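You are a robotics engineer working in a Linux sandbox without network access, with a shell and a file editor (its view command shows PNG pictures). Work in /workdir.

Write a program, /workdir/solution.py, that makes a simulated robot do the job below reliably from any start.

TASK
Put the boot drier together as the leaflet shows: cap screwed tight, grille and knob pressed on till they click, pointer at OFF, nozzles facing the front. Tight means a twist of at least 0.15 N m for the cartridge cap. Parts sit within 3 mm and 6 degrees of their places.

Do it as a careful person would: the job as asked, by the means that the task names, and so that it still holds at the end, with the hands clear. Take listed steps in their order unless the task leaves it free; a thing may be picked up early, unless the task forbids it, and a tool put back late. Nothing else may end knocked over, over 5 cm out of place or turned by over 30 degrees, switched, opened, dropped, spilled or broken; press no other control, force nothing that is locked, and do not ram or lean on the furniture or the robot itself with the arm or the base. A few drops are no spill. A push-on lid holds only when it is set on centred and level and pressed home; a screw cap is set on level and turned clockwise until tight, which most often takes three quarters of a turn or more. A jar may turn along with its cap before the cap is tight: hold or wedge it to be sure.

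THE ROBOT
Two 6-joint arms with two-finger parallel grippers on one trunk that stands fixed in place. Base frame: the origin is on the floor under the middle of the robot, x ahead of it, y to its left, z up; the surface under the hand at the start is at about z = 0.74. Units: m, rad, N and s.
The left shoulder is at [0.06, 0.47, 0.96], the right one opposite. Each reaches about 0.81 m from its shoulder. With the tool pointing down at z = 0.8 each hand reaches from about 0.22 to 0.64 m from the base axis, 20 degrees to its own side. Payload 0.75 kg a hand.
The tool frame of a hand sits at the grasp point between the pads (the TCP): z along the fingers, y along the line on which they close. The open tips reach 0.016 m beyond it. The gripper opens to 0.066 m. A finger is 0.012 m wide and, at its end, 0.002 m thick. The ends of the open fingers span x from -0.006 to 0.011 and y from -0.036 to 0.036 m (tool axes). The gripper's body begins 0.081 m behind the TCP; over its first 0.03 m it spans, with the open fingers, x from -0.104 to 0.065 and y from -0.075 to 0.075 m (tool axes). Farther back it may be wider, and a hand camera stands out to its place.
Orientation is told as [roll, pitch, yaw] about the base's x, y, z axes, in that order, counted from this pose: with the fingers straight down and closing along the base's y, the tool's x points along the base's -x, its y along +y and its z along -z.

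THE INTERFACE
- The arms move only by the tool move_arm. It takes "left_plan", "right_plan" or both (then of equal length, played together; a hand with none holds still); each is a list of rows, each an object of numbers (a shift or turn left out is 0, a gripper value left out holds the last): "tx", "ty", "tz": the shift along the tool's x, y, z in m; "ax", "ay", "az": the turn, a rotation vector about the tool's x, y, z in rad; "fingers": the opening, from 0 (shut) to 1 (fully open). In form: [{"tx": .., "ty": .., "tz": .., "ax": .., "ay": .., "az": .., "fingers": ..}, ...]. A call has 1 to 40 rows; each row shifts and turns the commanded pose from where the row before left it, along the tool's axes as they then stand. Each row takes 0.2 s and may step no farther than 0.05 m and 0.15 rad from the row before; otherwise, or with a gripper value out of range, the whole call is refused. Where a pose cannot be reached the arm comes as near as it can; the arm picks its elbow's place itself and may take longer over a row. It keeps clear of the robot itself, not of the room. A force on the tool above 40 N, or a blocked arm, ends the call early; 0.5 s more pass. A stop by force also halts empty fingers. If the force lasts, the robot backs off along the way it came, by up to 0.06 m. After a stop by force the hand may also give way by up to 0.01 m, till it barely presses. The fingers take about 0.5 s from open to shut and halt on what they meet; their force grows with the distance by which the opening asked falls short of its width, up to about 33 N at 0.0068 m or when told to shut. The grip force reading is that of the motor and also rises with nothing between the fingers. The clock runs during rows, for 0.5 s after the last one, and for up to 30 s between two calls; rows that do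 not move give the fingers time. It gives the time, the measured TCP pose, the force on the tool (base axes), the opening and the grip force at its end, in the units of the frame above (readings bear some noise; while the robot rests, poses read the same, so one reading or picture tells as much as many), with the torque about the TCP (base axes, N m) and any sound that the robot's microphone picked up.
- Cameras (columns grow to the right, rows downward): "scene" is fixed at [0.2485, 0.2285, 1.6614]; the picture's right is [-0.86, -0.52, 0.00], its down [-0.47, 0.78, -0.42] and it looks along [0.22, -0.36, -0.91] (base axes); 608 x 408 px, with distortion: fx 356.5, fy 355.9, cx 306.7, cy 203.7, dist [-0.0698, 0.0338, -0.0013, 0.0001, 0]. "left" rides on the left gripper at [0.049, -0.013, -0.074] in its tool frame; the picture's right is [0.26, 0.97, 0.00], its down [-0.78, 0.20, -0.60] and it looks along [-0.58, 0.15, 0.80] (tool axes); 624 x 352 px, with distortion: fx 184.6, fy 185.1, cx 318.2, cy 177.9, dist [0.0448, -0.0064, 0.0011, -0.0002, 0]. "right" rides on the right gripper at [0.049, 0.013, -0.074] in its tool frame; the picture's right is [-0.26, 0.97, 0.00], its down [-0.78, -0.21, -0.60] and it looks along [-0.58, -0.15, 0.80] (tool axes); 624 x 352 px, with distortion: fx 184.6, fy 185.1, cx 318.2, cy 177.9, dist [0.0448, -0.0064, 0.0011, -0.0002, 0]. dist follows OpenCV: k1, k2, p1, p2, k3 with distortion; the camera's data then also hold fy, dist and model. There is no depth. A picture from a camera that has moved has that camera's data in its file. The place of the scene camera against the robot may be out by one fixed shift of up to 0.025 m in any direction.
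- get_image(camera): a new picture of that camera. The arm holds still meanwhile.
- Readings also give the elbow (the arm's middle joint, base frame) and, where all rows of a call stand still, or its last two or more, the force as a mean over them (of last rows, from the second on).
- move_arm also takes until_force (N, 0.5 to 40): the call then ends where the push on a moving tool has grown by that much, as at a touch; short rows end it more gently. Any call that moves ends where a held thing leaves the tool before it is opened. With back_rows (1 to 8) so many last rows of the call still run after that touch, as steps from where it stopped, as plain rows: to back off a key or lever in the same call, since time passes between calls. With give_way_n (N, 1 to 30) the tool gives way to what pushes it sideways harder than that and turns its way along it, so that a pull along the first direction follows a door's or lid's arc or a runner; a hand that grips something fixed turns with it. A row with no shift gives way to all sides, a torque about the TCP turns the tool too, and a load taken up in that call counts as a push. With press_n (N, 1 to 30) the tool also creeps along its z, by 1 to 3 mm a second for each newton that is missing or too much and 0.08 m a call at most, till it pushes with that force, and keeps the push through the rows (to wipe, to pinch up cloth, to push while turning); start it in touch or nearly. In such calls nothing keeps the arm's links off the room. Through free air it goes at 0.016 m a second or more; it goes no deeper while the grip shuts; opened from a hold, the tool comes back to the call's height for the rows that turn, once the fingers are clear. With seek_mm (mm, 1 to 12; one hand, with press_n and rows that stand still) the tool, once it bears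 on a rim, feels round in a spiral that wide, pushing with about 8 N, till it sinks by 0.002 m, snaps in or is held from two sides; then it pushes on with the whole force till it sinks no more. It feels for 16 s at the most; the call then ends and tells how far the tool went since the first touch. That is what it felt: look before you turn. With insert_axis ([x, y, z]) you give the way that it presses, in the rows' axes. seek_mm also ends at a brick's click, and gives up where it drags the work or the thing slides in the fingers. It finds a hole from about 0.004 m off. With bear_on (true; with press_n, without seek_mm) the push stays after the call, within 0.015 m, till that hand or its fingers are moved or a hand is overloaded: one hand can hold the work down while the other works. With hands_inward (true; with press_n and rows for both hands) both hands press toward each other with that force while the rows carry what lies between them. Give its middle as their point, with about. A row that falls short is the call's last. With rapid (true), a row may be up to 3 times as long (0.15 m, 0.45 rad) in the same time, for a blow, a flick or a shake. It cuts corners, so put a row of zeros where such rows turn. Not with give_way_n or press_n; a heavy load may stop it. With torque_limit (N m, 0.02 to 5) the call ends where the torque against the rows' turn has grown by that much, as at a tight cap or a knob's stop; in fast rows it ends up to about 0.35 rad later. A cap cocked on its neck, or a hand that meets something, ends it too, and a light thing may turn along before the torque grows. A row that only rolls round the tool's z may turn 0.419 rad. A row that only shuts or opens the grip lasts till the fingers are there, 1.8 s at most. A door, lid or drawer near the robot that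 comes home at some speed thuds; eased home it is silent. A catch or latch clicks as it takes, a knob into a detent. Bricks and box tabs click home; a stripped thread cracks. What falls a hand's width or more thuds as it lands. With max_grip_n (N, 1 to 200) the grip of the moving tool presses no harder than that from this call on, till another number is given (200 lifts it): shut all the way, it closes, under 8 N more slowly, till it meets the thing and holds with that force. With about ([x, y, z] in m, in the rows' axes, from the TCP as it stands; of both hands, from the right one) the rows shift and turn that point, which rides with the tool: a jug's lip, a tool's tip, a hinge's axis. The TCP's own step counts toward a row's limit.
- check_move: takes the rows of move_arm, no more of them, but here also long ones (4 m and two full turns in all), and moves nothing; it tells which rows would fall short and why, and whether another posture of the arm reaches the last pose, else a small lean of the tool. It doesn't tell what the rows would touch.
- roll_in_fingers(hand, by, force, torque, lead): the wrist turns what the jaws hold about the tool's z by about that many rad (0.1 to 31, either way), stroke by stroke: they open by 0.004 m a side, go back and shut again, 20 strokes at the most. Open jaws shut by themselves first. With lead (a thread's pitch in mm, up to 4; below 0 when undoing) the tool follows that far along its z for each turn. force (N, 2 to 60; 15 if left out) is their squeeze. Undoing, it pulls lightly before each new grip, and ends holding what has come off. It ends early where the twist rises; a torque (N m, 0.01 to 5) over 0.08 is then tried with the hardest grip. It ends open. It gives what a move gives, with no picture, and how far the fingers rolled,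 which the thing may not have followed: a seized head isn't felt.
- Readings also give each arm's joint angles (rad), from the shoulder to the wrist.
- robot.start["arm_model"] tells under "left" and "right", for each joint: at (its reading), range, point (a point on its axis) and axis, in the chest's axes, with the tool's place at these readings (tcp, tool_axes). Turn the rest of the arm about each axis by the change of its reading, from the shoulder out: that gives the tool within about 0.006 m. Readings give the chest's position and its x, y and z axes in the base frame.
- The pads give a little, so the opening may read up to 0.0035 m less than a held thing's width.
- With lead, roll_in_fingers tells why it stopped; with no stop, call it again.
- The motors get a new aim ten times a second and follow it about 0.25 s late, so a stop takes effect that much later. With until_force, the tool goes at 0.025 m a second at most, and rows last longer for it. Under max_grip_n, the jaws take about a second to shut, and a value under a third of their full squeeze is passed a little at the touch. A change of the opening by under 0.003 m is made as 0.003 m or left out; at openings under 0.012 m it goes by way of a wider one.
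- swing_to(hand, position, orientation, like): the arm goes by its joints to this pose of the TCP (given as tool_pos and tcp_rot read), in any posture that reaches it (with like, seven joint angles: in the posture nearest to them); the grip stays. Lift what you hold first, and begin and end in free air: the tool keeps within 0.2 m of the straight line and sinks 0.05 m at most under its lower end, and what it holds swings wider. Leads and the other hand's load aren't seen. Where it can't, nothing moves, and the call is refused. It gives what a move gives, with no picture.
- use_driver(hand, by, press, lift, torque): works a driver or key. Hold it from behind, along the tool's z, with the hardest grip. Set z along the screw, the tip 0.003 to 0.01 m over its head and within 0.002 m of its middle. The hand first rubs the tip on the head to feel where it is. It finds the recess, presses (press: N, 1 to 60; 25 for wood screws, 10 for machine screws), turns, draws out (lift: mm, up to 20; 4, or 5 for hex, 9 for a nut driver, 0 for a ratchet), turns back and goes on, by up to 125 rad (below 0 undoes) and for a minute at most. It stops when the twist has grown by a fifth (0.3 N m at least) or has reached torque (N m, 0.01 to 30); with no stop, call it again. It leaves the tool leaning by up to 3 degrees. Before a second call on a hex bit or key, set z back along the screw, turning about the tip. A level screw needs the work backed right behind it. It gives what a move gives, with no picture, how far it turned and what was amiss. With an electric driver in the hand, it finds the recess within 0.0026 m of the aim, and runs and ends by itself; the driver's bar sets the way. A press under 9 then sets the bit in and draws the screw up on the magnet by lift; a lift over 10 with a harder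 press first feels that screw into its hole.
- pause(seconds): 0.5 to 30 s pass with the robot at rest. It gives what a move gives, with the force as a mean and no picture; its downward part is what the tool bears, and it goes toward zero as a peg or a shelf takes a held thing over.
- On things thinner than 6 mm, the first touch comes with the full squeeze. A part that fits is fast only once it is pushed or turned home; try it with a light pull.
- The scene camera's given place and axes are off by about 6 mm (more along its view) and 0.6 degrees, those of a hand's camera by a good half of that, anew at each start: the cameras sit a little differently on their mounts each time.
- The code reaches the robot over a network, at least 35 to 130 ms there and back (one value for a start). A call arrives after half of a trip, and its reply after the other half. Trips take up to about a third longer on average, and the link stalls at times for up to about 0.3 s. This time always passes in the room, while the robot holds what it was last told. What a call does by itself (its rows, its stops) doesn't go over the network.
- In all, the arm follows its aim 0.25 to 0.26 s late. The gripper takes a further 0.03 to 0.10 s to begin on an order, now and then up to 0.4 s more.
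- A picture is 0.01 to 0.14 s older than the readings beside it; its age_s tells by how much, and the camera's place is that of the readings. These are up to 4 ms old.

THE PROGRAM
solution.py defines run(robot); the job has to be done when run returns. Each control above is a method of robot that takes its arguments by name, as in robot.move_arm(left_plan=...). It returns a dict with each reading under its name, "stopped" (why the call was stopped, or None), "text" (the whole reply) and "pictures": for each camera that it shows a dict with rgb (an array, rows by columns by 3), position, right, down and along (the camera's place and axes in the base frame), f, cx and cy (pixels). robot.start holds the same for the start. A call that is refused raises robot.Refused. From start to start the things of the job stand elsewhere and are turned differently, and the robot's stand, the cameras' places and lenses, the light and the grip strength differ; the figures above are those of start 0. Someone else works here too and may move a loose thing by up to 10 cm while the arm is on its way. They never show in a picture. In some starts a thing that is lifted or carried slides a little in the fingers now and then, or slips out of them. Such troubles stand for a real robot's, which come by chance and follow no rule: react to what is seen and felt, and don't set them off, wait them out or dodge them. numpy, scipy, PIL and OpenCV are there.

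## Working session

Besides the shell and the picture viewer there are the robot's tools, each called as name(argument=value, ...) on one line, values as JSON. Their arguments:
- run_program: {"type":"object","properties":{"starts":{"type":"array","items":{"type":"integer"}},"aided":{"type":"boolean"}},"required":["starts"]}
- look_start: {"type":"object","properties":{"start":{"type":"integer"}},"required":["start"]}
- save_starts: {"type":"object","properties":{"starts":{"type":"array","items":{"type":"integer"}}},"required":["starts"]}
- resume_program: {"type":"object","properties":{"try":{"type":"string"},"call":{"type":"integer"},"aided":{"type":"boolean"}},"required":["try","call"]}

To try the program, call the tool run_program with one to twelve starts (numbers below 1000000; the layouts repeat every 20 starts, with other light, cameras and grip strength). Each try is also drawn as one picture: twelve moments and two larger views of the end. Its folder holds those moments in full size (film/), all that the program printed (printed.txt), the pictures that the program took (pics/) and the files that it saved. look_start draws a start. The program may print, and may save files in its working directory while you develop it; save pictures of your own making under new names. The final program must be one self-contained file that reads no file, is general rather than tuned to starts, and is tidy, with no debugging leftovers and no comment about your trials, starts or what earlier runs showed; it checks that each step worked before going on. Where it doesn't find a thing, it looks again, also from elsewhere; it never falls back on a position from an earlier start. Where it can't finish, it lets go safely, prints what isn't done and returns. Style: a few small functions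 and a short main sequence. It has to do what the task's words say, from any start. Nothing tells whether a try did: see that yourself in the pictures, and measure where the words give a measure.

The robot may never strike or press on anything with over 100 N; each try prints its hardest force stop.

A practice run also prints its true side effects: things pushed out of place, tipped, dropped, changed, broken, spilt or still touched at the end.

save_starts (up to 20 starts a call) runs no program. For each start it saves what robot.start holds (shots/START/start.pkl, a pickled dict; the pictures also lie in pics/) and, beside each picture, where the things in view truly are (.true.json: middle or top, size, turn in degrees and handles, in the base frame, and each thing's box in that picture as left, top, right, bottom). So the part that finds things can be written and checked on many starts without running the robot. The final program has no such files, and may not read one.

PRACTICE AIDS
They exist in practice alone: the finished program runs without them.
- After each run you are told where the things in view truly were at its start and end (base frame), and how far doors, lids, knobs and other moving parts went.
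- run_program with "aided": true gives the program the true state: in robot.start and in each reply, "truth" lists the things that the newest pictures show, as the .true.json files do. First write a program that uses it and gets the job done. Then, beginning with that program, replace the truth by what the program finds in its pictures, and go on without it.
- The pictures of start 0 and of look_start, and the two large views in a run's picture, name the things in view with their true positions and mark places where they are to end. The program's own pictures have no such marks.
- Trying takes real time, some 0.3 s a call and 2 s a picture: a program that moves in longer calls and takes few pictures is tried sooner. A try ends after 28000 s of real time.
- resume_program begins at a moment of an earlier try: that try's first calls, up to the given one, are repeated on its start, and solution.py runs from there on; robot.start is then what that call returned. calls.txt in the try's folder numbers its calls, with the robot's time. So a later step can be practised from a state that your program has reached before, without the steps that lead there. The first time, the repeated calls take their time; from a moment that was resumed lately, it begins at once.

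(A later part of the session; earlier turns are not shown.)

```bash
cd /workdir && cat src/f_parts.py src/g_plan.py
```

```text
# ---------------------------------------------------------------- the parts and their places (mm)

ROUND = 24  # turns at which a round part is tried


def lying(shape, R):
    """The pose in which a shape, turned by R, lies on the bench with its middle over the origin."""
    points = shape.triangles.reshape(-1, 3) @ R.T
    return pose(-np.r_[(points.min(0) + points.max(0))[:2] / 2, points[:, 2].min()], R)


def rest_of(part):
    """The way the part stands or lies now, as a pose at the origin."""
    return np.eye(4) if upright(part.pose) else lying(part.shape, part.pose[:3, :3])


def upright(T):
    return T[2, 2] > 0.9


class Part:
    """A part: its looks, its place on the drier, how it can be held, and where it is now.

    place is x, y and the height of its foot; it meets its neighbour depth above that. It looks
    the same at so many turns. A grip is: the direction in which the jaws close (degrees from the
    part's y), the width there, the fingertips' place (to the side, ahead, up), and its cost.
    falls are the ways it can tip over: about which axis, and by how many degrees.
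    """

    def __init__(self, name, shape, colour, size, place, depth, turns, grips, fastening=None, falls=()):
        self.name, self.shape, self.colour, self.turns, self.grips = name, shape, colour, turns, grips
        self.size, self.place, self.depth = np.array(size) * MM, pose(np.array(place) * MM), depth * MM
        self.rests = [np.eye(4)] + [lying(shape, rot(axis, angle * DEG)) for axis, angle in falls]
        self.fastening, self.pose, self.lost_at = fastening, None, None
        self.fitted, self.amiss, self.failed = False, False, []  # amiss: fast on the drier, but not right
        steps = [np.linspace(-s / 2, s / 2, int(s / 0.02) + 2) for s in self.size]
        self.corners = lattice(*steps) + UP * self.size[2] / 2

    def yaws(self, rest):
        """The turns, some 6 mm apart at its ends, at which the part looks different when it rests so."""
        reach = max(np.abs(apply(rest, self.corners)[:, :2]).max(), 28 * MM)
        return np.arange(0, 2 * np.pi / (self.turns if upright(rest) else 1), 6 * MM / reach)

    def lose(self):
        self.pose, self.lost_at, self.fitted = None, self.pose[:3, 3], False


def across(angle, width, height, aside=0, cost=0):
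    """Grips whose fingertips are up to aside from the part's middle."""
    return [(angle, width, (x, 0, height), cost) for x in np.unique(np.linspace(-aside, aside, 5))]


def all_round(width, *place):
    return [(angle, width, place, 0) for angle in range(0, 180, 360 // ROUND)]


def parts_in_order():
    duct_grips = across(0, 27.5, 140) + across(90, 41.6, 140) + across(0, 36, 110) + across(90, 50, 110)
    nozzle_grips = (across(90, 49.5, 12) + across(90, 46.5, 36, cost=1.5) + across(90, 44.5, 51, cost=2.5)
                    + across(0, 35, 19, cost=3))
    return [
        Part("filter", FILTER, GREY, (56, 42, 20), (0, 40.1, 50), 10, 2,
             across(0, 42, 14, 12) + across(90, 56, 14, 10, cost=1)),
        Part("grille", GRILLE, GREY, (65, 51, 15), (0, 40.1, 60.3), 10.2, 2, across(0, 51, 8, 15), "click"),
        Part("cartridge", CARTRIDGE, GREEN, (25, 25, 50), (*NECK, 30), 40, ROUND, all_round(25, 0, 0, 44) + across(90, 25, 30),
             falls=[(0, 90)]),
        Part("cap", CAP, GREEN, (42, 42, 27), (*NECK, 60.5), 9.5, ROUND, all_round(42, -2, 0, 17), "screw"),
        Part("drip catcher", CATCHER, GREY, (100, 50, 18), (0, -40, 53.5), 6.5, 2, across(0, 50, 13, 25)),
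        Part("knob", KNOB, ORANGE, (32, 32, 20), (*SHAFT, 61), 9, 1, all_round(31.5, 0, 0, 10), "click"),
        *[Part("air duct", DUCT, GREY, (50, 36, 159), (x, 40.1, 34), 26, 2, duct_grips, falls=[(0, 90), (1, 90)])
          for x in (-80, 80)],
        Part("brace", BRACE, GREY, (214, 40, 14), (0, 40.1, 159), 34, 2,
             across(0, 21.5, 7, 30) + [(90, 5, (0, end, 7), 2) for end in (104.4, -104.4)]),
        *[Part("shoe nozzle", NOZZLE, ORANGE, (50, 44, 69), (x, 40.1, 172), 21, 1, nozzle_grips,
               falls=[(0, 84), (0, -95), (1, 95), (1, -95)]) for x in (-80, 80)]]


def block(T, size, foot=(0, 0, 0)):
    """A box of that size, standing on the point foot of the frame T."""
    return inv(T @ pose(np.add(foot, UP * size[2] / 2))), np.divide(size, 2)


def boxes(*blocks):
    return tuple(map(np.array, zip(*blocks)))


class Scene:
    """Where everything is believed to be."""

    def __init__(self):
        self.drier, self.leaflet, self.stand = np.eye(4), flat(0, 0.13), flat(0, -0.2)
        self.parts, self.front, self.sides = parts_in_order(), np.inf, (-0.33, 0.35)

    def mark_area(self):
        """Trusts the bench to reach as far as the foremost thing, and to be free a little beside the outermost."""
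        feet = np.concatenate([apply(part.pose, part.corners) for part in self.others()] + [[[0, -0.08, 0]]])
        self.front = min(self.front, apply(inv(self.stand), feet)[:, 1].min())
        self.sides = min(self.sides[0], feet[:, 0].min() - 25 * MM), max(self.sides[1], feet[:, 0].max() + 25 * MM)

    def behind_front(self, points):
        return apply(inv(self.stand), points)[:, 1] - self.front

    def others(self, *without):
        return [part for part in self.parts if part.pose is not None and part not in without]

    def blocks(self, *without):
        """Boxes to keep clear of. Beside the work area, unknown things are allowed for."""
        here, leaning, (left, right) = np.eye(4), pose(R=rot(0, -20 * DEG)), self.sides
        found = [block(here, (3, 3, 1), (0, 0, -1)), block(self.stand, (3, 1, 0.07), (0, -0.5, 0)),
                 block(here, (2, 3, 0.03), (left - 1, 0, 0)), block(here, (2, 3, 0.13), (left - 1.07, 0, 0)),
                 block(here, (2, 3, 0.025), (right + 1, 0, 0)), block(here, (3, 1, 0.5), (0, 0.86, 0)),
                 block(flat(0.72, 0.25) @ leaning, (1, 0.1, 0.305), (0, 0.05, 0)),
                 block(self.leaflet @ leaning, (0.42, 0.1, 0.305), (0, 0.05, 0)),
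                 block(self.drier, (0.27, 0.16, TOP)),
                 block(self.drier, (0.028, 0.028, 0.07), np.r_[NECK, 0] * MM),
                 block(self.drier, (0.006, 0.006, 0.07), np.r_[SHAFT, 0] * MM)]
        found += [block(part.pose, part.size) for part in self.others(*without)]
        for part in self.parts:
            if part.lost_at is not None:
                found.append(block(flat(*part.lost_at[:2]), part.size + [0.22, 0.22, min(part.lost_at[2], TOP)]))
        return boxes(*found)

    def assembly(self):
        """The shape of the drier with all that is on it so far."""
        return Shape(BASE.piece(np.eye(4)), *[part.shape.piece(part.place) for part in self.parts if part.fitted])

    def elbow_room(self, places, *without):
        """How far each place on the bench is from the drier, the leaflet and the other parts."""
        found = [block(self.drier, (0.27, 0.16, 1)), block(self.leaflet, (0.42, 0.3, 1), (0, 0.15, 0)),
                 block(self.stand, (3, 1, 1), (0, -0.5, 0))]
        found += [block(part.pose, part.size) for part in self.others(*without)]
        return np.min([norm(np.maximum(np.abs(apply(frame, places)) - half, 0)) for frame, half in found], 0)

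    def screens(self, *without, fitted=True):
        """Triangles that may hide things from a camera; with or without the drier and what is on it."""
        return np.concatenate([apply(self.drier, DECK) if fitted else NO_TRIANGLES] + [
            apply(part.pose, part.shape.triangles) for part in self.others(*without) if fitted or not part.fitted])

    def move_drier(self, T):
        self.drier = T
        for part in self.parts:
            part.pose = T @ part.place if part.fitted else part.pose


DECK = Shape(skin([oblong(268, 158, 0, 12), oblong(268, 158, 59, 12)], [RIDGE] * 2)).triangles

# ---------------------------------------------------------------- planning

TIP = np.array([2.0, 0, 13]) * MM  # where the fingers pinch, in the tool frame
LEANS = np.array([0, 8, -8, 15, -15, 22, -22, 28, -28, 35, -35, 42, 50]) * DEG  # positive: the camera's side is low
REACH = 0.582  # of the wrist from the shoulder, on the way
STANDOFF = 70 * MM
STROKE = 180 * DEG  # of the wrist, in screwing
STAND = np.array([0.187, 0.842])  # x and z within which the robot keeps its hands off its own stand
NO_POINTS = np.zeros((0, 3))


def cloud(*cuts, layers=12):
    """Points on a solid that is given by its cuts (z, x0, x1, y0, y1), in layers so many mm apart."""
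    points = []
    for a, b in zip(cuts, cuts[1:]):
        for z, x0, x1, y0, y1 in np.linspace(a, b, int(abs(b[0] - a[0]) / layers) + 2):
            layer = lattice(*(np.linspace(u, v, int((v - u) / 12) + 2) for u, v in ((x0, x1), (y0, y1))), [z])
            points.append(layer[np.isin(layer[:, 0], (x0, x1)) | np.isin(layer[:, 1], (y0, y1)) | (z == cuts[0][0])])
    return np.concatenate(points) * MM


FINGER = np.concatenate([cloud((16.7, -2.5, 7, 0, 3), (-28, -19, 22, 4.5, 21), layers=4),
                         cloud((-28, -19, 22, 4.5, 21), (-42, -24, 27, 5.5, 25), (-53, -27, 27, 7, 26),
                               (-77, -20, 17, 7, 28))])
BODY = np.concatenate([
    cloud((-77, -26, 13, -75, 75), (-106, -26, 13, -75, 75)),
    cloud((-94, -92, -80, -22, 22), (-118, -104, -26, -22, 22), (-140, -80, -60, -22, 22)),
    cloud((-71, 48, 58, -24, 24), (-84, 14, 66, -24, 24), (-96, 14, 58, -24, 24)),
    cloud((-115, -28, 22, -20, 20), (-150, -32, 32, -32, 32), (-215, -36, 36, -36, 36))])


def gaps(points, blocks):
    """Each point's distance to the nearest of the boxes."""
    frames, halves = blocks
    middle = points.mean(0)
    near = norm(np.maximum(np.abs(frames[:, :3] @ np.r_[middle, 1]) - halves, 0)) < norm(points - middle).max() + 0.04
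    beyond = np.abs(frames[near, :3, :3] @ points.T + frames[near, :3, 3:]) - halves[near, :, None]
    distance = np.sqrt((np.maximum(beyond, 0) ** 2).sum(1)) + np.minimum(beyond.max(1), 0)
    return distance.min(0, initial=0.04)


def room(arm, q, blocks, opening, load=NO_POINTS):
    """How far the hand with its forearm, and the fingers with their load, are from the boxes."""
    T, finger = arm.tool(q), FINGER + [0, opening / 2, 0]
    fingers = np.concatenate([finger, finger * [1, -1, 1]])
    forearm = np.linspace(apply(T, -UP * HAND), apply(arm.mount, elbow_at(q)), 10)
    stand = (apply(arm.shoulder @ forward(q), np.concatenate([fingers, BODY]))[:, ::2] - STAND).max(1).min()
    return (min(gaps(apply(T, BODY), blocks).min(), gaps(forearm, (blocks[0], blocks[1] + 0.035)).min()),
            min(gaps(apply(T, np.concatenate([fingers, load])), blocks).min(), stand))


def strain(q):
    """How awkward a posture is."""
    if q[2] < 0.6 or q[4] < 0.35 or abs(q[3]) > 1.4 or (q < LIMITS[0] + 0.08).any() or (q > LIMITS[1] - 0.08).any():
        return np.inf
    return 0.6 * max(0.0, (0.95 - q[2]) / 0.35) ** 2 + max(0.0, 0.8 - q[4]) + 0.3 * max(0.0, abs(q[5]) - 2)


def on_drier(T):
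    return upright(T) and T[2, 3] > TOP / 4


def backed(T, distance=STANDOFF):
    return T @ pose(-UP * distance)


def lifted(q, rise):
    """The posture with the hand higher, drawn in as far as the arm's reach needs."""
    T = forward(q)
    wrist = T[:3, 3] - HAND * T[:3, 2]
    z = min(wrist[2] + rise, 0.45)
    reach = np.clip(norm(wrist) - 0.1 * rise, REACH, REACH + 0.01)
    share = min(1.0, np.sqrt(reach ** 2 - z ** 2) / norm(wrist[:2]))
    return inverse(pose(np.r_[wrist[:2] * share, z] - wrist) @ T)


def route(arm, start, end, blocks, opening, load=NO_POINTS):
    """A path between two postures that keeps clear of the boxes, or None."""
    def corners(q):
        return apply(arm.tool(q), np.array([[0, 0, 0.015], [-0.1, 0, -0.1], [0.06, 0, -0.08]]))

    def clear(qa, qb):
        for q in between(qa, qb, 15 * MM, 0.1):
            needed = np.min([gap + 0.1 * norm(corners(q) - at).max() for gap, at in ends], 0).clip(None, 20 * MM)
            if q[4] < 0.2 or (room(arm, q, blocks, opening, load) < needed).any():
                return False
        return True

    def vias(q):
        found = [(0, q)]
        for rise in (0.03, 0.06, 0.1, 0.15, 0.2, 0.25, 0.3):
            if clear(q, lifted(q, rise)):
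                found.append((rise, lifted(q, rise)))
        return found

    ends = [(np.minimum(gap, 0.5 * gap) - 3 * MM, corners(q)) for q in (start, end)
            for gap in [np.array(room(arm, q, blocks, opening, load))]]
    if clear(start, end):
        return [end]
    pairs = sorted(itertools.product(vias(start), vias(end)), key=lambda pair: pair[0][0] + pair[1][0])
    for (_, up), (_, down) in pairs:
        if clear(up, down):
            return [up, down, end]
    for (_, up), (_, down) in pairs[::-1][:8]:
        middle = (up + down) / 2 * [1, 0, 0, 0, 0, 1] + [0, -0.4, 1.6, 0, 1.9, 0]
        if clear(up, middle) and clear(middle, down):
            return [up, middle, down, end]


class Grip:
    """A way to hold a part: the tool's pose in the part's frame, and the opening to come with."""

    def __init__(self, angle, width, place, cost, lean, spare, rest=np.eye(4)):
        aside, ahead, height = place
        self.width, self.lean, self.open = width, lean, min(width + spare, WIDE)
        self.pinch = flat(0, 0, angle * DEG) @ pose((aside, ahead, height + 4 * MM * np.sin(abs(lean))))
        self.pose = self.pinch @ pose(R=rot(1, -lean) @ DOWN) @ pose(-TIP)
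        pinch, self.steep = rest @ self.pinch, -(rest @ self.pose)[2, 2]
        self.slant, lever = pinch[2, 1], np.cross(pinch[:3, 3], pinch[:3, 1])[2]
        self.cost = (cost + lean ** 2 + 2.3 * np.arccos(min(self.steep, 1)) ** 2 + (lever / 0.03) ** 2
                     + 1.5 * (spare < 10 * MM))
        self.desc = 'angle %d w %.0f h %.0f aside %.0f ahead %.0f lean %.0f open %.0f' % (angle, width / MM, height / MM, aside / MM, ahead / MM, lean / DEG, self.open / MM)  #D


def grips_for(part, rest):
    """All ways to hold the part as it rests, the plainest first."""
    itself, leans = boxes(block(np.eye(4), part.size)), LEANS if upright(rest) else span(100 * DEG, 10 * DEG)
    grips = [Grip(angle + flip, width * MM, np.multiply(place, MM), cost, lean, spare * MM, rest)
             for angle, width, place, cost in part.grips for flip in (0, 180) for lean in leans for spare in (16, 8)]
    return sorted((grip for grip in grips if abs(grip.slant) < 0.14 and grip.steep > 0.55
                   and gaps(apply(grip.pose, BODY), itself).min() > 6 * MM), key=lambda grip: grip.cost)


class Carry:
    """One move of a part: which arm, how it holds it, and the part's pose at the end."""

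    def __init__(self, cost=np.inf, part=None, arm=None, grip=None, goal=None):
        self.cost, self.part, self.arm, self.grip, self.goal = cost, part, arm, grip, goal


class Planner:
    """Finds ways to move one part among the rest."""

    def __init__(self, arms, scene, part, *ignored):
        self.arms, self.scene, self.part, self.rest = arms, scene, part, rest_of(part)
        self.blocks, self.grips, self.known = scene.blocks(part, *ignored), grips_for(part, self.rest), {}

    def rate(self, arm, T, opening, rise, taking=False):
        """How awkward it is to leave the part with the tool at T, or to take it, which needs more room."""
        key = arm.hand, opening, rise, taking, np.rint(T * 1e5).astype(int).tobytes()
            poses = [backed(T, gap) for gap in np.linspace(0, STANDOFF, 5)] + [raised(T, rise)]
            postures = [arm.joints(P) for P in poses]
            cost, tight = max(map(strain, postures)), 0
            for q in postures:
                if cost < np.inf:
                    body, fingers = np.array(room(arm, q, self.blocks, opening)) / MM
                    cost = cost if body > 5 and fingers > (-3 if taking else -1) else np.inf
                    tight = max(tight, 1 - body / 30, 2 - body / 10, taking * max(0.7 - fingers / 8, 1 - fingers / 3))
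            self.known[key] = cost + 2 * tight ** 2

    def taking(self, arm, grip, start):
        T = start @ grip.pose
        failures = sum(hand == arm.hand and norm(untwist(inv(tried) @ T) * [5, 5, 5, 1, 1, 1]) < 0.12
                       for hand, tried in self.part.failed)
        return self.rate(arm, T, grip.open, 20 * MM, taking=True) + 2 * failures

    def leaving(self, arm, grip, goal):
        """The cost of the best of the turns at which the part looks the same, and its pose."""
        screwing = self.part.fastening == "screw" and on_drier(goal)
        if screwing and grip.lean:
            return np.inf, goal
        rated, turns = [], ROUND if upright(goal) and not upright(self.rest) else self.part.turns
        for k in range(turns):
            T = goal @ flat(0, 0, 2 * np.pi * k / turns)
            rated.append((max(self.rate(arm, T @ flat(0, 0, turn) @ grip.pose, grip.width + 8 * MM, self.part.depth + 25 * MM)
                              for turn in span(STROKE / 2 * screwing, STROKE / 4)), T))
        return min(rated, key=lambda pair: pair[0])

    def pressing(self):
        """The arm and the grip with which shut fingertips get over the part's middle most upright."""
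        grips = [Grip(angle, 0, (0, 0, self.part.size[2] + 8 * MM), 0, lean, 0)
                 for angle in range(0, 360, 15) for lean in LEANS]
        return min(itertools.product(self.arms, grips), key=lambda pair: 3 * pair[1].cost + self.rate(
            pair[0], self.part.pose @ pair[1].pose, WIDE, 30 * MM))

    def passable(self, arm, grip, start, goal):
        ends = (raised(start, 20 * MM), raised(goal, self.part.depth + 25 * MM))
        return route(arm, *(arm.joints(T @ grip.pose) for T in ends), self.blocks,
                     grip.width, apply(inv(grip.pose), self.part.corners))

    def direct(self, start, goal, most=np.inf, choices=None):
        """The best single carry from start to goal that costs less than most."""
        best = Carry(most)
        for grip, arm in choices or itertools.product(self.grips, self.arms):
            cost = grip.cost + (self.taking(arm, grip, start) if grip.cost < best.cost else 0)
            if cost < best.cost:
                more, T = self.leaving(arm, grip, goal)
                if cost + more < best.cost and self.passable(arm, grip, start, T):
                    best = Carry(cost + more, self.part, arm, grip, T)
        return best if best.arm else Carry()

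    def free_spots(self, shun=()):
        """Free places of the bench, the roomiest first, away from the points to shun."""
        points = lattice(span(0.28, 0.02), span(0.2, 0.02), [0.0])
        free = np.minimum(self.scene.elbow_room(points, self.part), -apply(inv(self.scene.leaflet), points)[:, 1])
        free[self.scene.behind_front(points) < 15 * MM] = 0
        for point in shun:
            free[norm(points[:, :2] - point) < 0.16] = 0
        for _ in range(12):
            spot = points[free.argmax()]
            free[norm(points - spot) < 0.05] = 0
            yield pose(spot)

    def free_poses(self, shun=()):
        """Poses in which the part, resting as it does now, fits on the free places."""
        yaws = np.arange(0, 360 / (self.part.turns if upright(self.rest) else 1), 22.5) * DEG
        for spot, yaw in itertools.product(self.free_spots(shun), yaws):
            T = spot @ flat(0, 0, yaw) @ self.rest
            corners = apply(raised(T, 20 * MM), self.part.corners)
            if gaps(corners, self.blocks).min() > 12 * MM and self.scene.behind_front(corners).min() > -10 * MM:
                yield T

    def goals(self, places):
        """Where the part is to go: to one of the places, or, if it lies, to where it can be stood up."""
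        return places if upright(self.rest) else list(self.free_spots())[:4]

    def best_few(self, rate):
        """The cheapest pairs of a grip and an arm by that rating, with their costs; some for each arm."""
        few = []
        for arm in self.arms:
            rated = sorted(((grip.cost + rate(arm, grip), grip, arm) for grip in self.grips), key=lambda r: r[0])
            few += [r for r in rated[:16] if r[0] < np.inf]
        return sorted(few, key=lambda r: r[0])

    def ends(self, goal):
        """The best ways to take the part where it is, and to leave it at the goal."""
        return (self.best_few(lambda arm, grip: self.taking(arm, grip, self.part.pose)),
                self.best_few(lambda arm, grip: self.leaving(arm, grip, goal)[0]))

    def aside(self, shun):
        """The best carry to a free place away from the points to shun."""
        firsts = [(grip, arm) for _, grip, arm in self.best_few(lambda arm, grip: self.taking(arm, grip, self.part.pose))]
        return cheapest(self.direct(self.part.pose, T, np.inf, firsts) for T in self.free_poses(shun) if firsts)

    def stopover(self, goal, most=np.inf):
        """The first of two carries to the goal by way of a free place, if both cost less than most."""
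        start, best = self.part.pose, Carry(most)
        firsts, seconds = ([(grip, arm) for _, grip, arm in few] for few in self.ends(goal))
        for T in self.free_poses() if firsts and seconds else []:
            second = self.direct(T, goal, best.cost, seconds)
            first = self.direct(start, T, best.cost - second.cost, firsts) if second.arm else Carry()
            if first.arm:
                best = Carry(first.cost + second.cost, self.part, first.arm, first.grip, first.goal)
        return best if best.arm else Carry()


def cheapest(carries):
    return min(carries, key=lambda carry: carry.cost, default=Carry())


def making_room(arms, scene, part, place):
    """The best move for one of the loose parts that keep the hand from this part or from its place."""
    def cost_without(others):
        pairs = itertools.product(*Planner(arms, scene, part, *others).ends(place))
        return min((a[0] + b[0] + 3 * (a[2] is not b[2]) for a, b in pairs), default=99)

    ends = np.array([part.pose[:2, 3], place[:2, 3]])
    near = [other for other in scene.others(part)
            if not (other.fitted or other.amiss) and norm(ends - other.pose[:2, 3]).min() < 0.15]
    least = cost_without(near)
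    for other in list(near):
        if cost_without(set(near) - {other}) < least + 1:
            near.remove(other)
    return cheapest(Planner(arms, scene, other).aside(ends) for other in near)


def next_carry(arms, scene, parts):
    """The best next move for one of these like parts: to its place, to a better start, or making room."""
    places = [scene.drier @ part.place for part in parts]
    planners = [Planner(arms, scene, part) for part in parts]
    options = [(planner, goal) for planner in planners for goal in planner.goals(places)]
    best = cheapest(planner.direct(planner.part.pose, goal) for planner, goal in options)
    for planner, goal in options:
        if best.cost > 2.5:
            best = cheapest([best, planner.stopover(goal, best.cost - 0.5)])
    for part, place in zip(parts, places):
        if best.cost > 5:
            best = cheapest([best, making_room(arms, scene, part, place)])
    return best
```

```bash
cd /workdir && cat src/h_find.py src/e_arm.py
```

```text
# ---------------------------------------------------------------- finding the drier

LOOSE = [20 * MM] * 3 + [0.1] * 3


def facing(x, y, yaw, lean, height=0.24):
    """A tool pose at that height from which the point x, y of the bench is in good view.

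    At yaw 0 the camera looks to the back; angles are in degrees.
    """
    R = rot(2, (90 + yaw) * DEG) @ rot(1, -lean * DEG) @ DOWN
    return pose(np.array([x, y, 0]) + R[:, 2] * height / R[2, 2], R)


def search_drier(view, around, reach, turn):
    """The drier's best fit within so much of a pose; None if it is not in view."""
    guesses = [around @ flat(0, 0, yaw) for yaw in span(turn, 4 * DEG)]
    shifts = lattice(span(reach, 5 * MM), span(reach, 5 * MM), span(15 * MM, 15 * MM))
    likely = likely_poses([view], BASE, guesses, shifts, keep=6, blur=2.5, cull=reach < 0.06)
    fit = best_fit(view, BASE, likely, LOOSE, reaches=(8, 6, 4, 3, 2, 2))
    return fit if fit.score > 0.5 and fit.count > 120 else None


def first_sight(arm):
    """Looks for the drier ahead of the robot, and moves the arm's frame onto it."""
    for x, y, turn in ((0.42, 0, 12), (0.34, 0, 12), (0.5, 0, 24), (0.42, 0.12, 44), (0.42, -0.12, 44)):
        ahead = flat(x, y, -90 * DEG)
        arm.follow([arm.joints(ahead @ facing(-0.13 * arm.side, -0.01, -10 * arm.side, 5, 0.33))])
        picture = arm.picture()
        fit = search_drier(arm.view(picture), ahead, 0.13, turn * DEG)
        if fit:
            camera = inv(fit.pose) @ arm.view(picture).camera
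            arm.mount = inv(flat(*fit.pose[:2, 3], yaw_of(fit.pose))) @ arm.mount
            return picture, (arm.q, camera, fit.weight)
    raise Trouble("the drier's base is not to be seen")


def tour(arm):
    """Calibrates the arm on the drier while it takes pictures of its side of the bench."""
    picture, sighting = first_sight(arm)
    shots, sightings = [(picture, arm.q)], [sighting]
    arm.calibrate(sightings)
    for x, y, yaw, lean in ((0.1, -0.1, 0, -5), (0.2, -0.05, 40, 0), (0.2, 0.03, 90, 5), (0.03, 0.13, 55, 18),
                            (0.18, 0.14, 0, 8), (0.15, 0.02, -60, -10)):
        T = facing(-x * arm.side, y, -yaw * arm.side, lean)
        q = lifted(arm.joints(T), 0)
        arm.follow([q])
        shots.append((arm.picture(), arm.q))
        view = arm.view(*shots[-1])
        fit = search_drier(view, np.eye(4), 0.04, 4 * DEG)
        if fit:
            sightings.append((arm.q, inv(fit.pose) @ view.camera, fit.weight))
            arm.calibrate(sightings)
    sightings = []
    for picture, q in shots:
        view = arm.view(picture, q)
        fit = Fit(view, BASE, np.eye(4), LOOSE, reaches=(5, 3, 2, 2))
        if fit.score > 0.6 and fit.count > 120:
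            sightings.append((q, inv(fit.pose) @ view.camera, fit.weight))
    arm.calibrate(sightings)
    bench = lattice(span(0.3, 0.01), span(0.15, 0.01), [0])
    views = [arm.view(*shot) for shot in shots]
    arm.wood = np.median(np.concatenate([view.lookup(view.hue(), bench[view.sees(bench, DECK)]) for view in views]), 0)
    return [arm.view(*shot) for shot in shots]


# ---------------------------------------------------------------- finding the parts

CELL = 4 * MM
LAYER = 10 * MM
AREA = span(0.4, CELL), np.arange(-0.24, 0.3, CELL)


def surest(finds):
    return max(finds, key=lambda find: find[0])


def best_views(views, shape, T, screens, count):
    """The views that show most of the shape at T."""
    points = apply(T, shape.a[::max(1, len(shape.a) // 40)])
    worth = [view.sees(points, screens).mean() / norm(points.mean(0) - view.camera[:3, 3]) for view in views]
    return [views[k] for k in np.argsort(worth)[::-1][:count] if worth[k] > 0]


def agreement(views, shape, T, slack, screens, pivot=np.eye(4), reaches=(3, 2, 2)):
    """How well the shape at T fits the views, from 0 to 1, and its pose by all of them."""
    fits = [Fit(view, shape, T, slack, screens, reaches, pivot) for view in views]
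    worth = np.array([fit.score * fit.count for fit in fits])
    step = worth @ [untwist(inv(T) @ fit.pose) for fit in fits] / (worth.sum() + 1e-9) if fits else np.zeros(6)
    return worth.sum() / (sum(fit.count for fit in fits) + 8), T @ twist(step)


def find_leaflet(views, scene):
    """The leaflet's pose; without a good fit, it is taken to stand right behind the drier."""
    screens, middle = scene.screens(), flat(0, 0.19)
    views = best_views(views, LEAFLET, middle, screens, 6)
    likely = likely_poses(views, LEAFLET, [middle @ flat(0, 0, yaw) for yaw in span(9 * DEG, 3 * DEG)],
                          lattice(span(0.2, 8 * MM), span(0.08, 6 * MM), [0]), screens, blur=3, cull=False)
    score, T = surest(agreement(views, LEAFLET, T, [6 * MM, 6 * MM, MM, 0.003, 0.003, 0.03], screens) for T in likely)
    LOG('leaflet %.2f' % score, T[:2, 3] * 1000)  #D
    return T if score > 0.36 else flat(0, 0.13)


def colour_space(views, scene):
    """For every cell above the bench, how grey, green and orange it looks from all sides."""
    cells = lattice(*AREA, np.arange(17) * LAYER).astype(np.float32)
    total, count = 0, 0.3
    for view in views:
        behind = view.shows(apply(inv(view.camera), apply(scene.drier, DECK)))
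        vivid = view.colour_maps().max(2, initial=0, where=[False, True, True])
        weight = view.clear() * np.maximum(1 - behind, vivid)
        image = np.dstack([view.colour_maps() * weight[..., None], weight])
        seen = in_batches(lambda some: view.lookup(image, some), cells, 20000)
        total, count = total + seen[:, :3], count + seen[:, 3:]
    return (total / count).reshape(len(AREA[0]), len(AREA[1]), -1, 3)


def coloured_like(space, part, rest):
    """For every place on the bench: how well the part, resting so, matches the colours, and at which turn."""
    body, ways = apply(rest, part.shape.samples(48)), circle(1, 0, n=16)
    half = np.abs(body).max(0) + 12 * MM
    rim = np.clip(ways * half * 1.25, -half, half)
    points, weights = np.r_[body, rim], np.r_[np.full(len(body), 0.6 / len(body)), np.full(len(rim), -0.4 / len(rim))]
    padded = np.pad(space[..., part.colour], [(40, 40), (40, 40), (0, 0)])
    yaws, (nx, ny) = part.yaws(rest), space.shape[:2]
    merit = np.zeros((len(yaws), nx, ny), np.float32)
    for layer, yaw in zip(merit, yaws):
        for (i, j, k), weight in zip(np.rint(points @ rot(2, yaw).T / [CELL, CELL, LAYER]).astype(int), weights):
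            layer += weight * padded[40 + i:40 + i + nx, 40 + j:40 + j + ny, np.clip(k, 0, space.shape[2] - 1)]
    return merit.max(0).ravel(), yaws[merit.argmax(0)].ravel()


def match(views, part, T, rest, screens):
    """How well the part, resting so near T, fits the views, and its pose; one that was lost may be aslant."""
    for _ in range(2 * (part.lost_at is not None and not (upright(T) and T[2, 3] < TOP / 2))):
        _, T = agreement(views, part.shape, T, [4 * MM] * 3 + [0.1] * 3, screens, inv(rest), (6, 4, 3, 2))
    return agreement(views, part.shape, T, [2 * MM, 2 * MM, MM, 0.005, 0.005, 0.1], screens, inv(rest))


def find_on_bench(views, space, scene, part, rest):
    """How sure it is that the part rests so on a free piece of the bench, and its likeliest pose there."""
    places, screens = lattice(*AREA, [0]), scene.screens(part)
    merit, yaws = coloured_like(space, part, rest)
    merit[scene.elbow_room(places, part) < part.size.min() / 2 - 4 * MM] = -1
    long = np.abs(apply(rest, part.corners)[:, :2]).max() > 0.07
    turns = lattice(span(6 * DEG, 2 * DEG), [0, np.pi]).sum(1) if long else part.yaws(rest)
    best = 0, None
    for _ in range(8):
        k = merit.argmax()
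        if 0.4 + merit[k] > max(0.5, best[0] + 0.35):
            guesses = [flat(*places[k, :2], yaws[k] + turn) @ rest for turn in turns]
            near = best_views(views, part.shape, guesses[0], screens, 4)
            for T in likely_poses(near, part.shape, guesses, lattice(*[span(12 * MM, 2 * MM)] * 2, [0]), screens, keep=2):
                score, T = match(near, part, T, rest, screens)
                best = surest([best, (score * min(1, 0.4 + merit[k]) * (1 if abs(T[0, 3]) < 0.34 else 0.7), T)])
        merit[norm(places - places[k]) < 25 * MM] = -1
    return best


def find_on_deck(views, scene, part, rest):
    """How sure it is that the lost part has come to rest so on the drier's deck, and its likeliest pose there."""
    deck, screens = raised(scene.drier, TOP), scene.screens(part)
    shifts = lattice(span(0.132, CELL), span(0.076, CELL), [0]) @ deck[:3, :3].T
    shifts = shifts[norm((deck[:3, 3] + shifts - part.lost_at)[:, :2]) < 0.11]
    for other in scene.others(part):
        shifts = shifts[gaps(deck[:3, 3] + shifts + UP * 10 * MM, boxes(block(other.pose, other.size))) > 0] if len(shifts) else shifts
    if not len(shifts):
        return 0, None
    near = best_views(views, part.shape, pose(shifts.mean(0)) @ deck, screens, 4)
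    guesses = [deck @ flat(0, 0, yaw) @ rest for yaw in part.yaws(rest)]
    return surest(match(near, part, T, rest, screens)
                  for T in likely_poses(near, part.shape, guesses, shifts, keep=5, blur=2, cull=False))


def find_missing(views, scene):
    """Looks in the views for all parts whose place is not known, the large ones first."""
    space = colour_space(views, scene)
    for part in sorted(scene.parts, key=lambda part: -part.size.prod()):
        if part.pose is None:
            finds = [find_on_bench(views, space, scene, part, np.eye(4))]
            if part.lost_at is not None and finds[0][0] < 0.7:
                finds += [find_on_bench(views, space, scene, part, rest) for rest in part.rests[1:]]
                finds += [find_on_deck(views, scene, part, rest) for rest in part.rests]
            score, T = surest(finds)
            LOG('  find', part.name, '%.2f' % score, T is not None and np.r_[fm(T), T[2, 2]], (np.array([f[0] for f in finds]) * 100).astype(int), pic=T is not None and part.lost_at is not None and (views[-1], part, T, 'find'))  #D
            if score > 0.47:
                part.pose, part.lost_at = T, None

# ---------------------------------------------------------------- an arm

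BENCH = 0.74
WIDE = 66 * MM  # the jaws' full opening
DOWN = np.diag([-1.0, 1.0, -1.0])
PLAY = np.array([5, 31, 13, 5, 6.5, 6]) * 1e-3  # how far each joint's aim can move before friction yields


def upheld(q):
    """The aim that holds the arm at q against its own weight."""
    return q - [0, 0.024 * np.sin(q[1] + CRANK) + 0.008, 0.005, 0, 0, 0]


def camera_pose(picture):
    axes = np.array([picture["right"], picture["down"], picture["along"]]).T
    return pose(picture["position"], Rotation.from_matrix(axes).as_matrix())


class Arm:
    """One arm: its calibration, its hand camera, and moves that make up for the joints' friction."""

    def __init__(self, robot, hand):
        start = robot.start
        self.robot, self.hand, self.side = robot, hand, 1 if hand == "left" else -1
        self.shoulder = pose(np.add(start["arm_model"][hand]["point"][1], start["chest position"]))
        self.part, self.grip, self.held, self.clicked, self.wood = None, None, None, False, np.zeros(2)
        self.note(start)
        self.aim, self.way = self.q, np.zeros(6)
        self.mount, self.offsets, self.tweak = raised(self.shoulder, -BENCH), np.zeros(6), np.eye(4)
        self.eye = inv(self.shoulder @ forward(self.q)) @ camera_pose(start["pictures"][hand])
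        self.locate_eye(start["pictures"][hand])

    def note(self, reply):
        R = Rotation.from_euler("xyz", reply[self.hand + "_tcp_rot"]).as_matrix() @ DOWN
        self.q = inverse(inv(self.shoulder) @ pose(reply[self.hand + "_tool_pos"], R))
        self.opening, self.reply = reply[self.hand + "_opening"], reply
        self.clicked |= any(sound in str(reply.get("heard")) for sound in ("snap", "click"))

    def tool(self, q=None):
        return self.mount @ forward((self.q if q is None else q) + self.offsets) @ self.tweak

    def joints(self, T):
        return inverse(inv(self.mount) @ T @ inv(self.tweak)) - self.offsets

    def picture(self):
        return self.robot.get_image(camera=self.hand)["pictures"][self.hand]

    def view(self, picture, q=None):
        return View(picture, self.tool(q) @ self.eye, apply(inv(self.eye), finger_hulls(self.opening)), self.wood)

    def look(self):
        return self.view(self.picture())

    def locate_eye(self, picture):
        """Finds where the camera really sits on the hand, from the fingers in its picture."""
        view, marks, told = View(picture, np.eye(4)), finger_marks(self.opening), inv(self.eye)
        guesses = likely_poses([view], marks, [told], lattice(*[span(9 * MM, 0.9 * MM)] * 3), blur=1.0)
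        fit = best_fit(view, marks, guesses, [4 * MM] * 3 + [0.3 * DEG] * 3, expected=told, pivot=self.eye)
        if fit.score > 0.6:
            self.eye = inv(fit.pose)

    def calibrate(self, sightings):
        """Fits the arm's errors to sightings of the drier: (joint angles, camera pose, weight)."""
        spread = np.array([0.04] * 6 + [1, 1, 0.006, 0.008, 0.008, 1] + [0.0015] * 3 + [0.004] * 3)
        level = flat(*self.mount[:2, 3], yaw_of(self.mount), self.shoulder[2, 3] - BENCH)
        noise = np.diag([0.4 * MM] * 3 + [0.0015] * 3) ** 2
        roots = [np.linalg.cholesky(np.linalg.inv(np.linalg.inv(w + np.eye(6)) + noise)).T for _, _, w in sightings]

        def misfit(x):
            self.offsets, self.mount, self.tweak = x[:6], level @ twist(x[6:12]), twist(x[12:])
            return np.concatenate([x / spread] + [root @ untwist(self.tool(q) @ self.eye @ inv(camera))
                                                  for (q, camera, _), root in zip(sightings, roots)])
        misfit(least_squares(misfit, np.zeros(18), loss="soft_l1", f_scale=2, x_scale=spread.clip(0, 0.05)).x)

    def send(self, rows, **options):
        """Plays the rows; tells why they were stopped, if they were."""
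        for k in range(0, len(rows), 40):
            try:
                self.note(self.robot.move_arm(**{self.hand + "_plan": rows[k:k + 40]}, **options))
            except self.robot.Refused as refusal:
                raise Trouble("a move was refused: " + str(refusal))
            if self.reply["stopped"] or "out of reach" in self.reply["text"]:
                return self.reply["stopped"] or "out of reach"

    def follow(self, path, step=35 * MM, touching=False, **options):
        """Goes through the joint angles of the path, each joint's aim leading by its play.

        Unless it may be touching something, it reckons the aims anew from where the joints come to rest.
        """
        aims, q, lead = [self.aim], self.q, self.aim - upheld(self.q)
        for goal in path:
            moves = np.abs(goal - q) > 0.8e-3
            self.way = np.where(moves, np.sign(goal - q), self.way)
            lead = np.where(moves, self.way * PLAY / 2, lead)
            if np.abs(upheld(q) + lead - aims[-1]).max() > 3e-3:
                aims += between(aims[-1], upheld(q) + lead, 35 * MM, 0.12)
            before, q = q, np.where(moves, goal, q)
            aims += between(aims[-1], upheld(q) + lead, step, min(0.12, 6 * step))
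        stopped = self.send(rows_through([forward(aim) for aim in aims + aims[-1:]]), **options)
        LOG('      arrive', (self.tool()[:3, 3] - self.tool(q)[:3, 3]) * 1000) if step > 0.02 else 0  #D
        if stopped or np.abs(q - self.q).max() > 0.08:
            self.lost_aim()
            return stopped
        share = np.where(np.abs(self.q - before) < 0.8e-3, 0.35, 0.5)  # less for a joint that stuck
        self.aim = np.where(moves & (not touching), upheld(self.q) + self.way * PLAY * share, aims[-1])

    def lost_aim(self):
        """Reckons the aim anew after the robot has changed it by itself."""
        self.aim = self.q if "now the measured one" in self.reply["text"] else upheld(self.q) + self.way * PLAY / 2

    def line(self, T, step=8 * MM, **options):
        """Moves the tool straight to T."""
        here = self.tool()
        x = untwist(inv(here) @ T)
        parts = int(norm(x[:3]) / max(step, 8 * MM)) + 1
        return self.follow([self.joints(here @ twist(x * (k + 1) / parts)) for k in range(parts)], step, **options)

    def miss(self, T, point=np.zeros(3)):
        """How far a point that rides with the tool is from where it would be with the tool at T."""
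        return apply(self.tool(), point) - apply(T, point)

    def settle(self, T, back, within, point=np.zeros(3)):
        """Comes to T; while it misses by more than within (sideways, up), it comes again from back."""
        stopped = self.line(T, 5 * MM)
        for _ in range(4):
            miss = self.miss(T, point)
            LOG('    settle', miss * 1000)  #D
            if stopped or norm(miss[:2]) < within[0] and abs(miss[2]) < within[1]:
                break
            stopped = self.follow([self.joints(back), self.joints(T)], 6 * MM)
        return stopped

    def push(self, force, rows=3, **options):
        """Lets the robot press straight down with that force."""
        self.send([{"tz": 0.0}] * rows, press_n=force, insert_axis=(-self.tool()[2, :3]).tolist(), **options)
        self.lost_aim()

    def roll(self, angle, torque):
        """Turns the wrist till the twist grows by torque; gives how far it went, and whether the twist stopped it."""
        before, count = self.q[5], int(abs(angle) / 0.085) + 1
        stopped = self.send([{"az": angle / count}] * count + [{"tz": 0.0}], torque_limit=torque)
        self.aim, self.way[5] = self.aim + np.eye(6)[5] * angle, np.sign(angle)
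        if stopped:
            self.lost_aim()
        LOG('   stroke %.2f' % (self.q[5] - before), self.tool()[:3, 3] * 1000, self.reply[self.hand + '_torque'], self.reply[self.hand + '_wrist_force'], '%.1f' % (self.opening / MM))  #D
        return self.q[5] - before, "torque" in str(stopped)

    def jaws(self, opening):
        self.send([{"fingers": float(np.clip(opening / WIDE, 0, 1))}, {"tz": 0.0}])

    def holds(self, grip):
        return -4.5 * MM < self.opening - grip.width < 3 * MM
```

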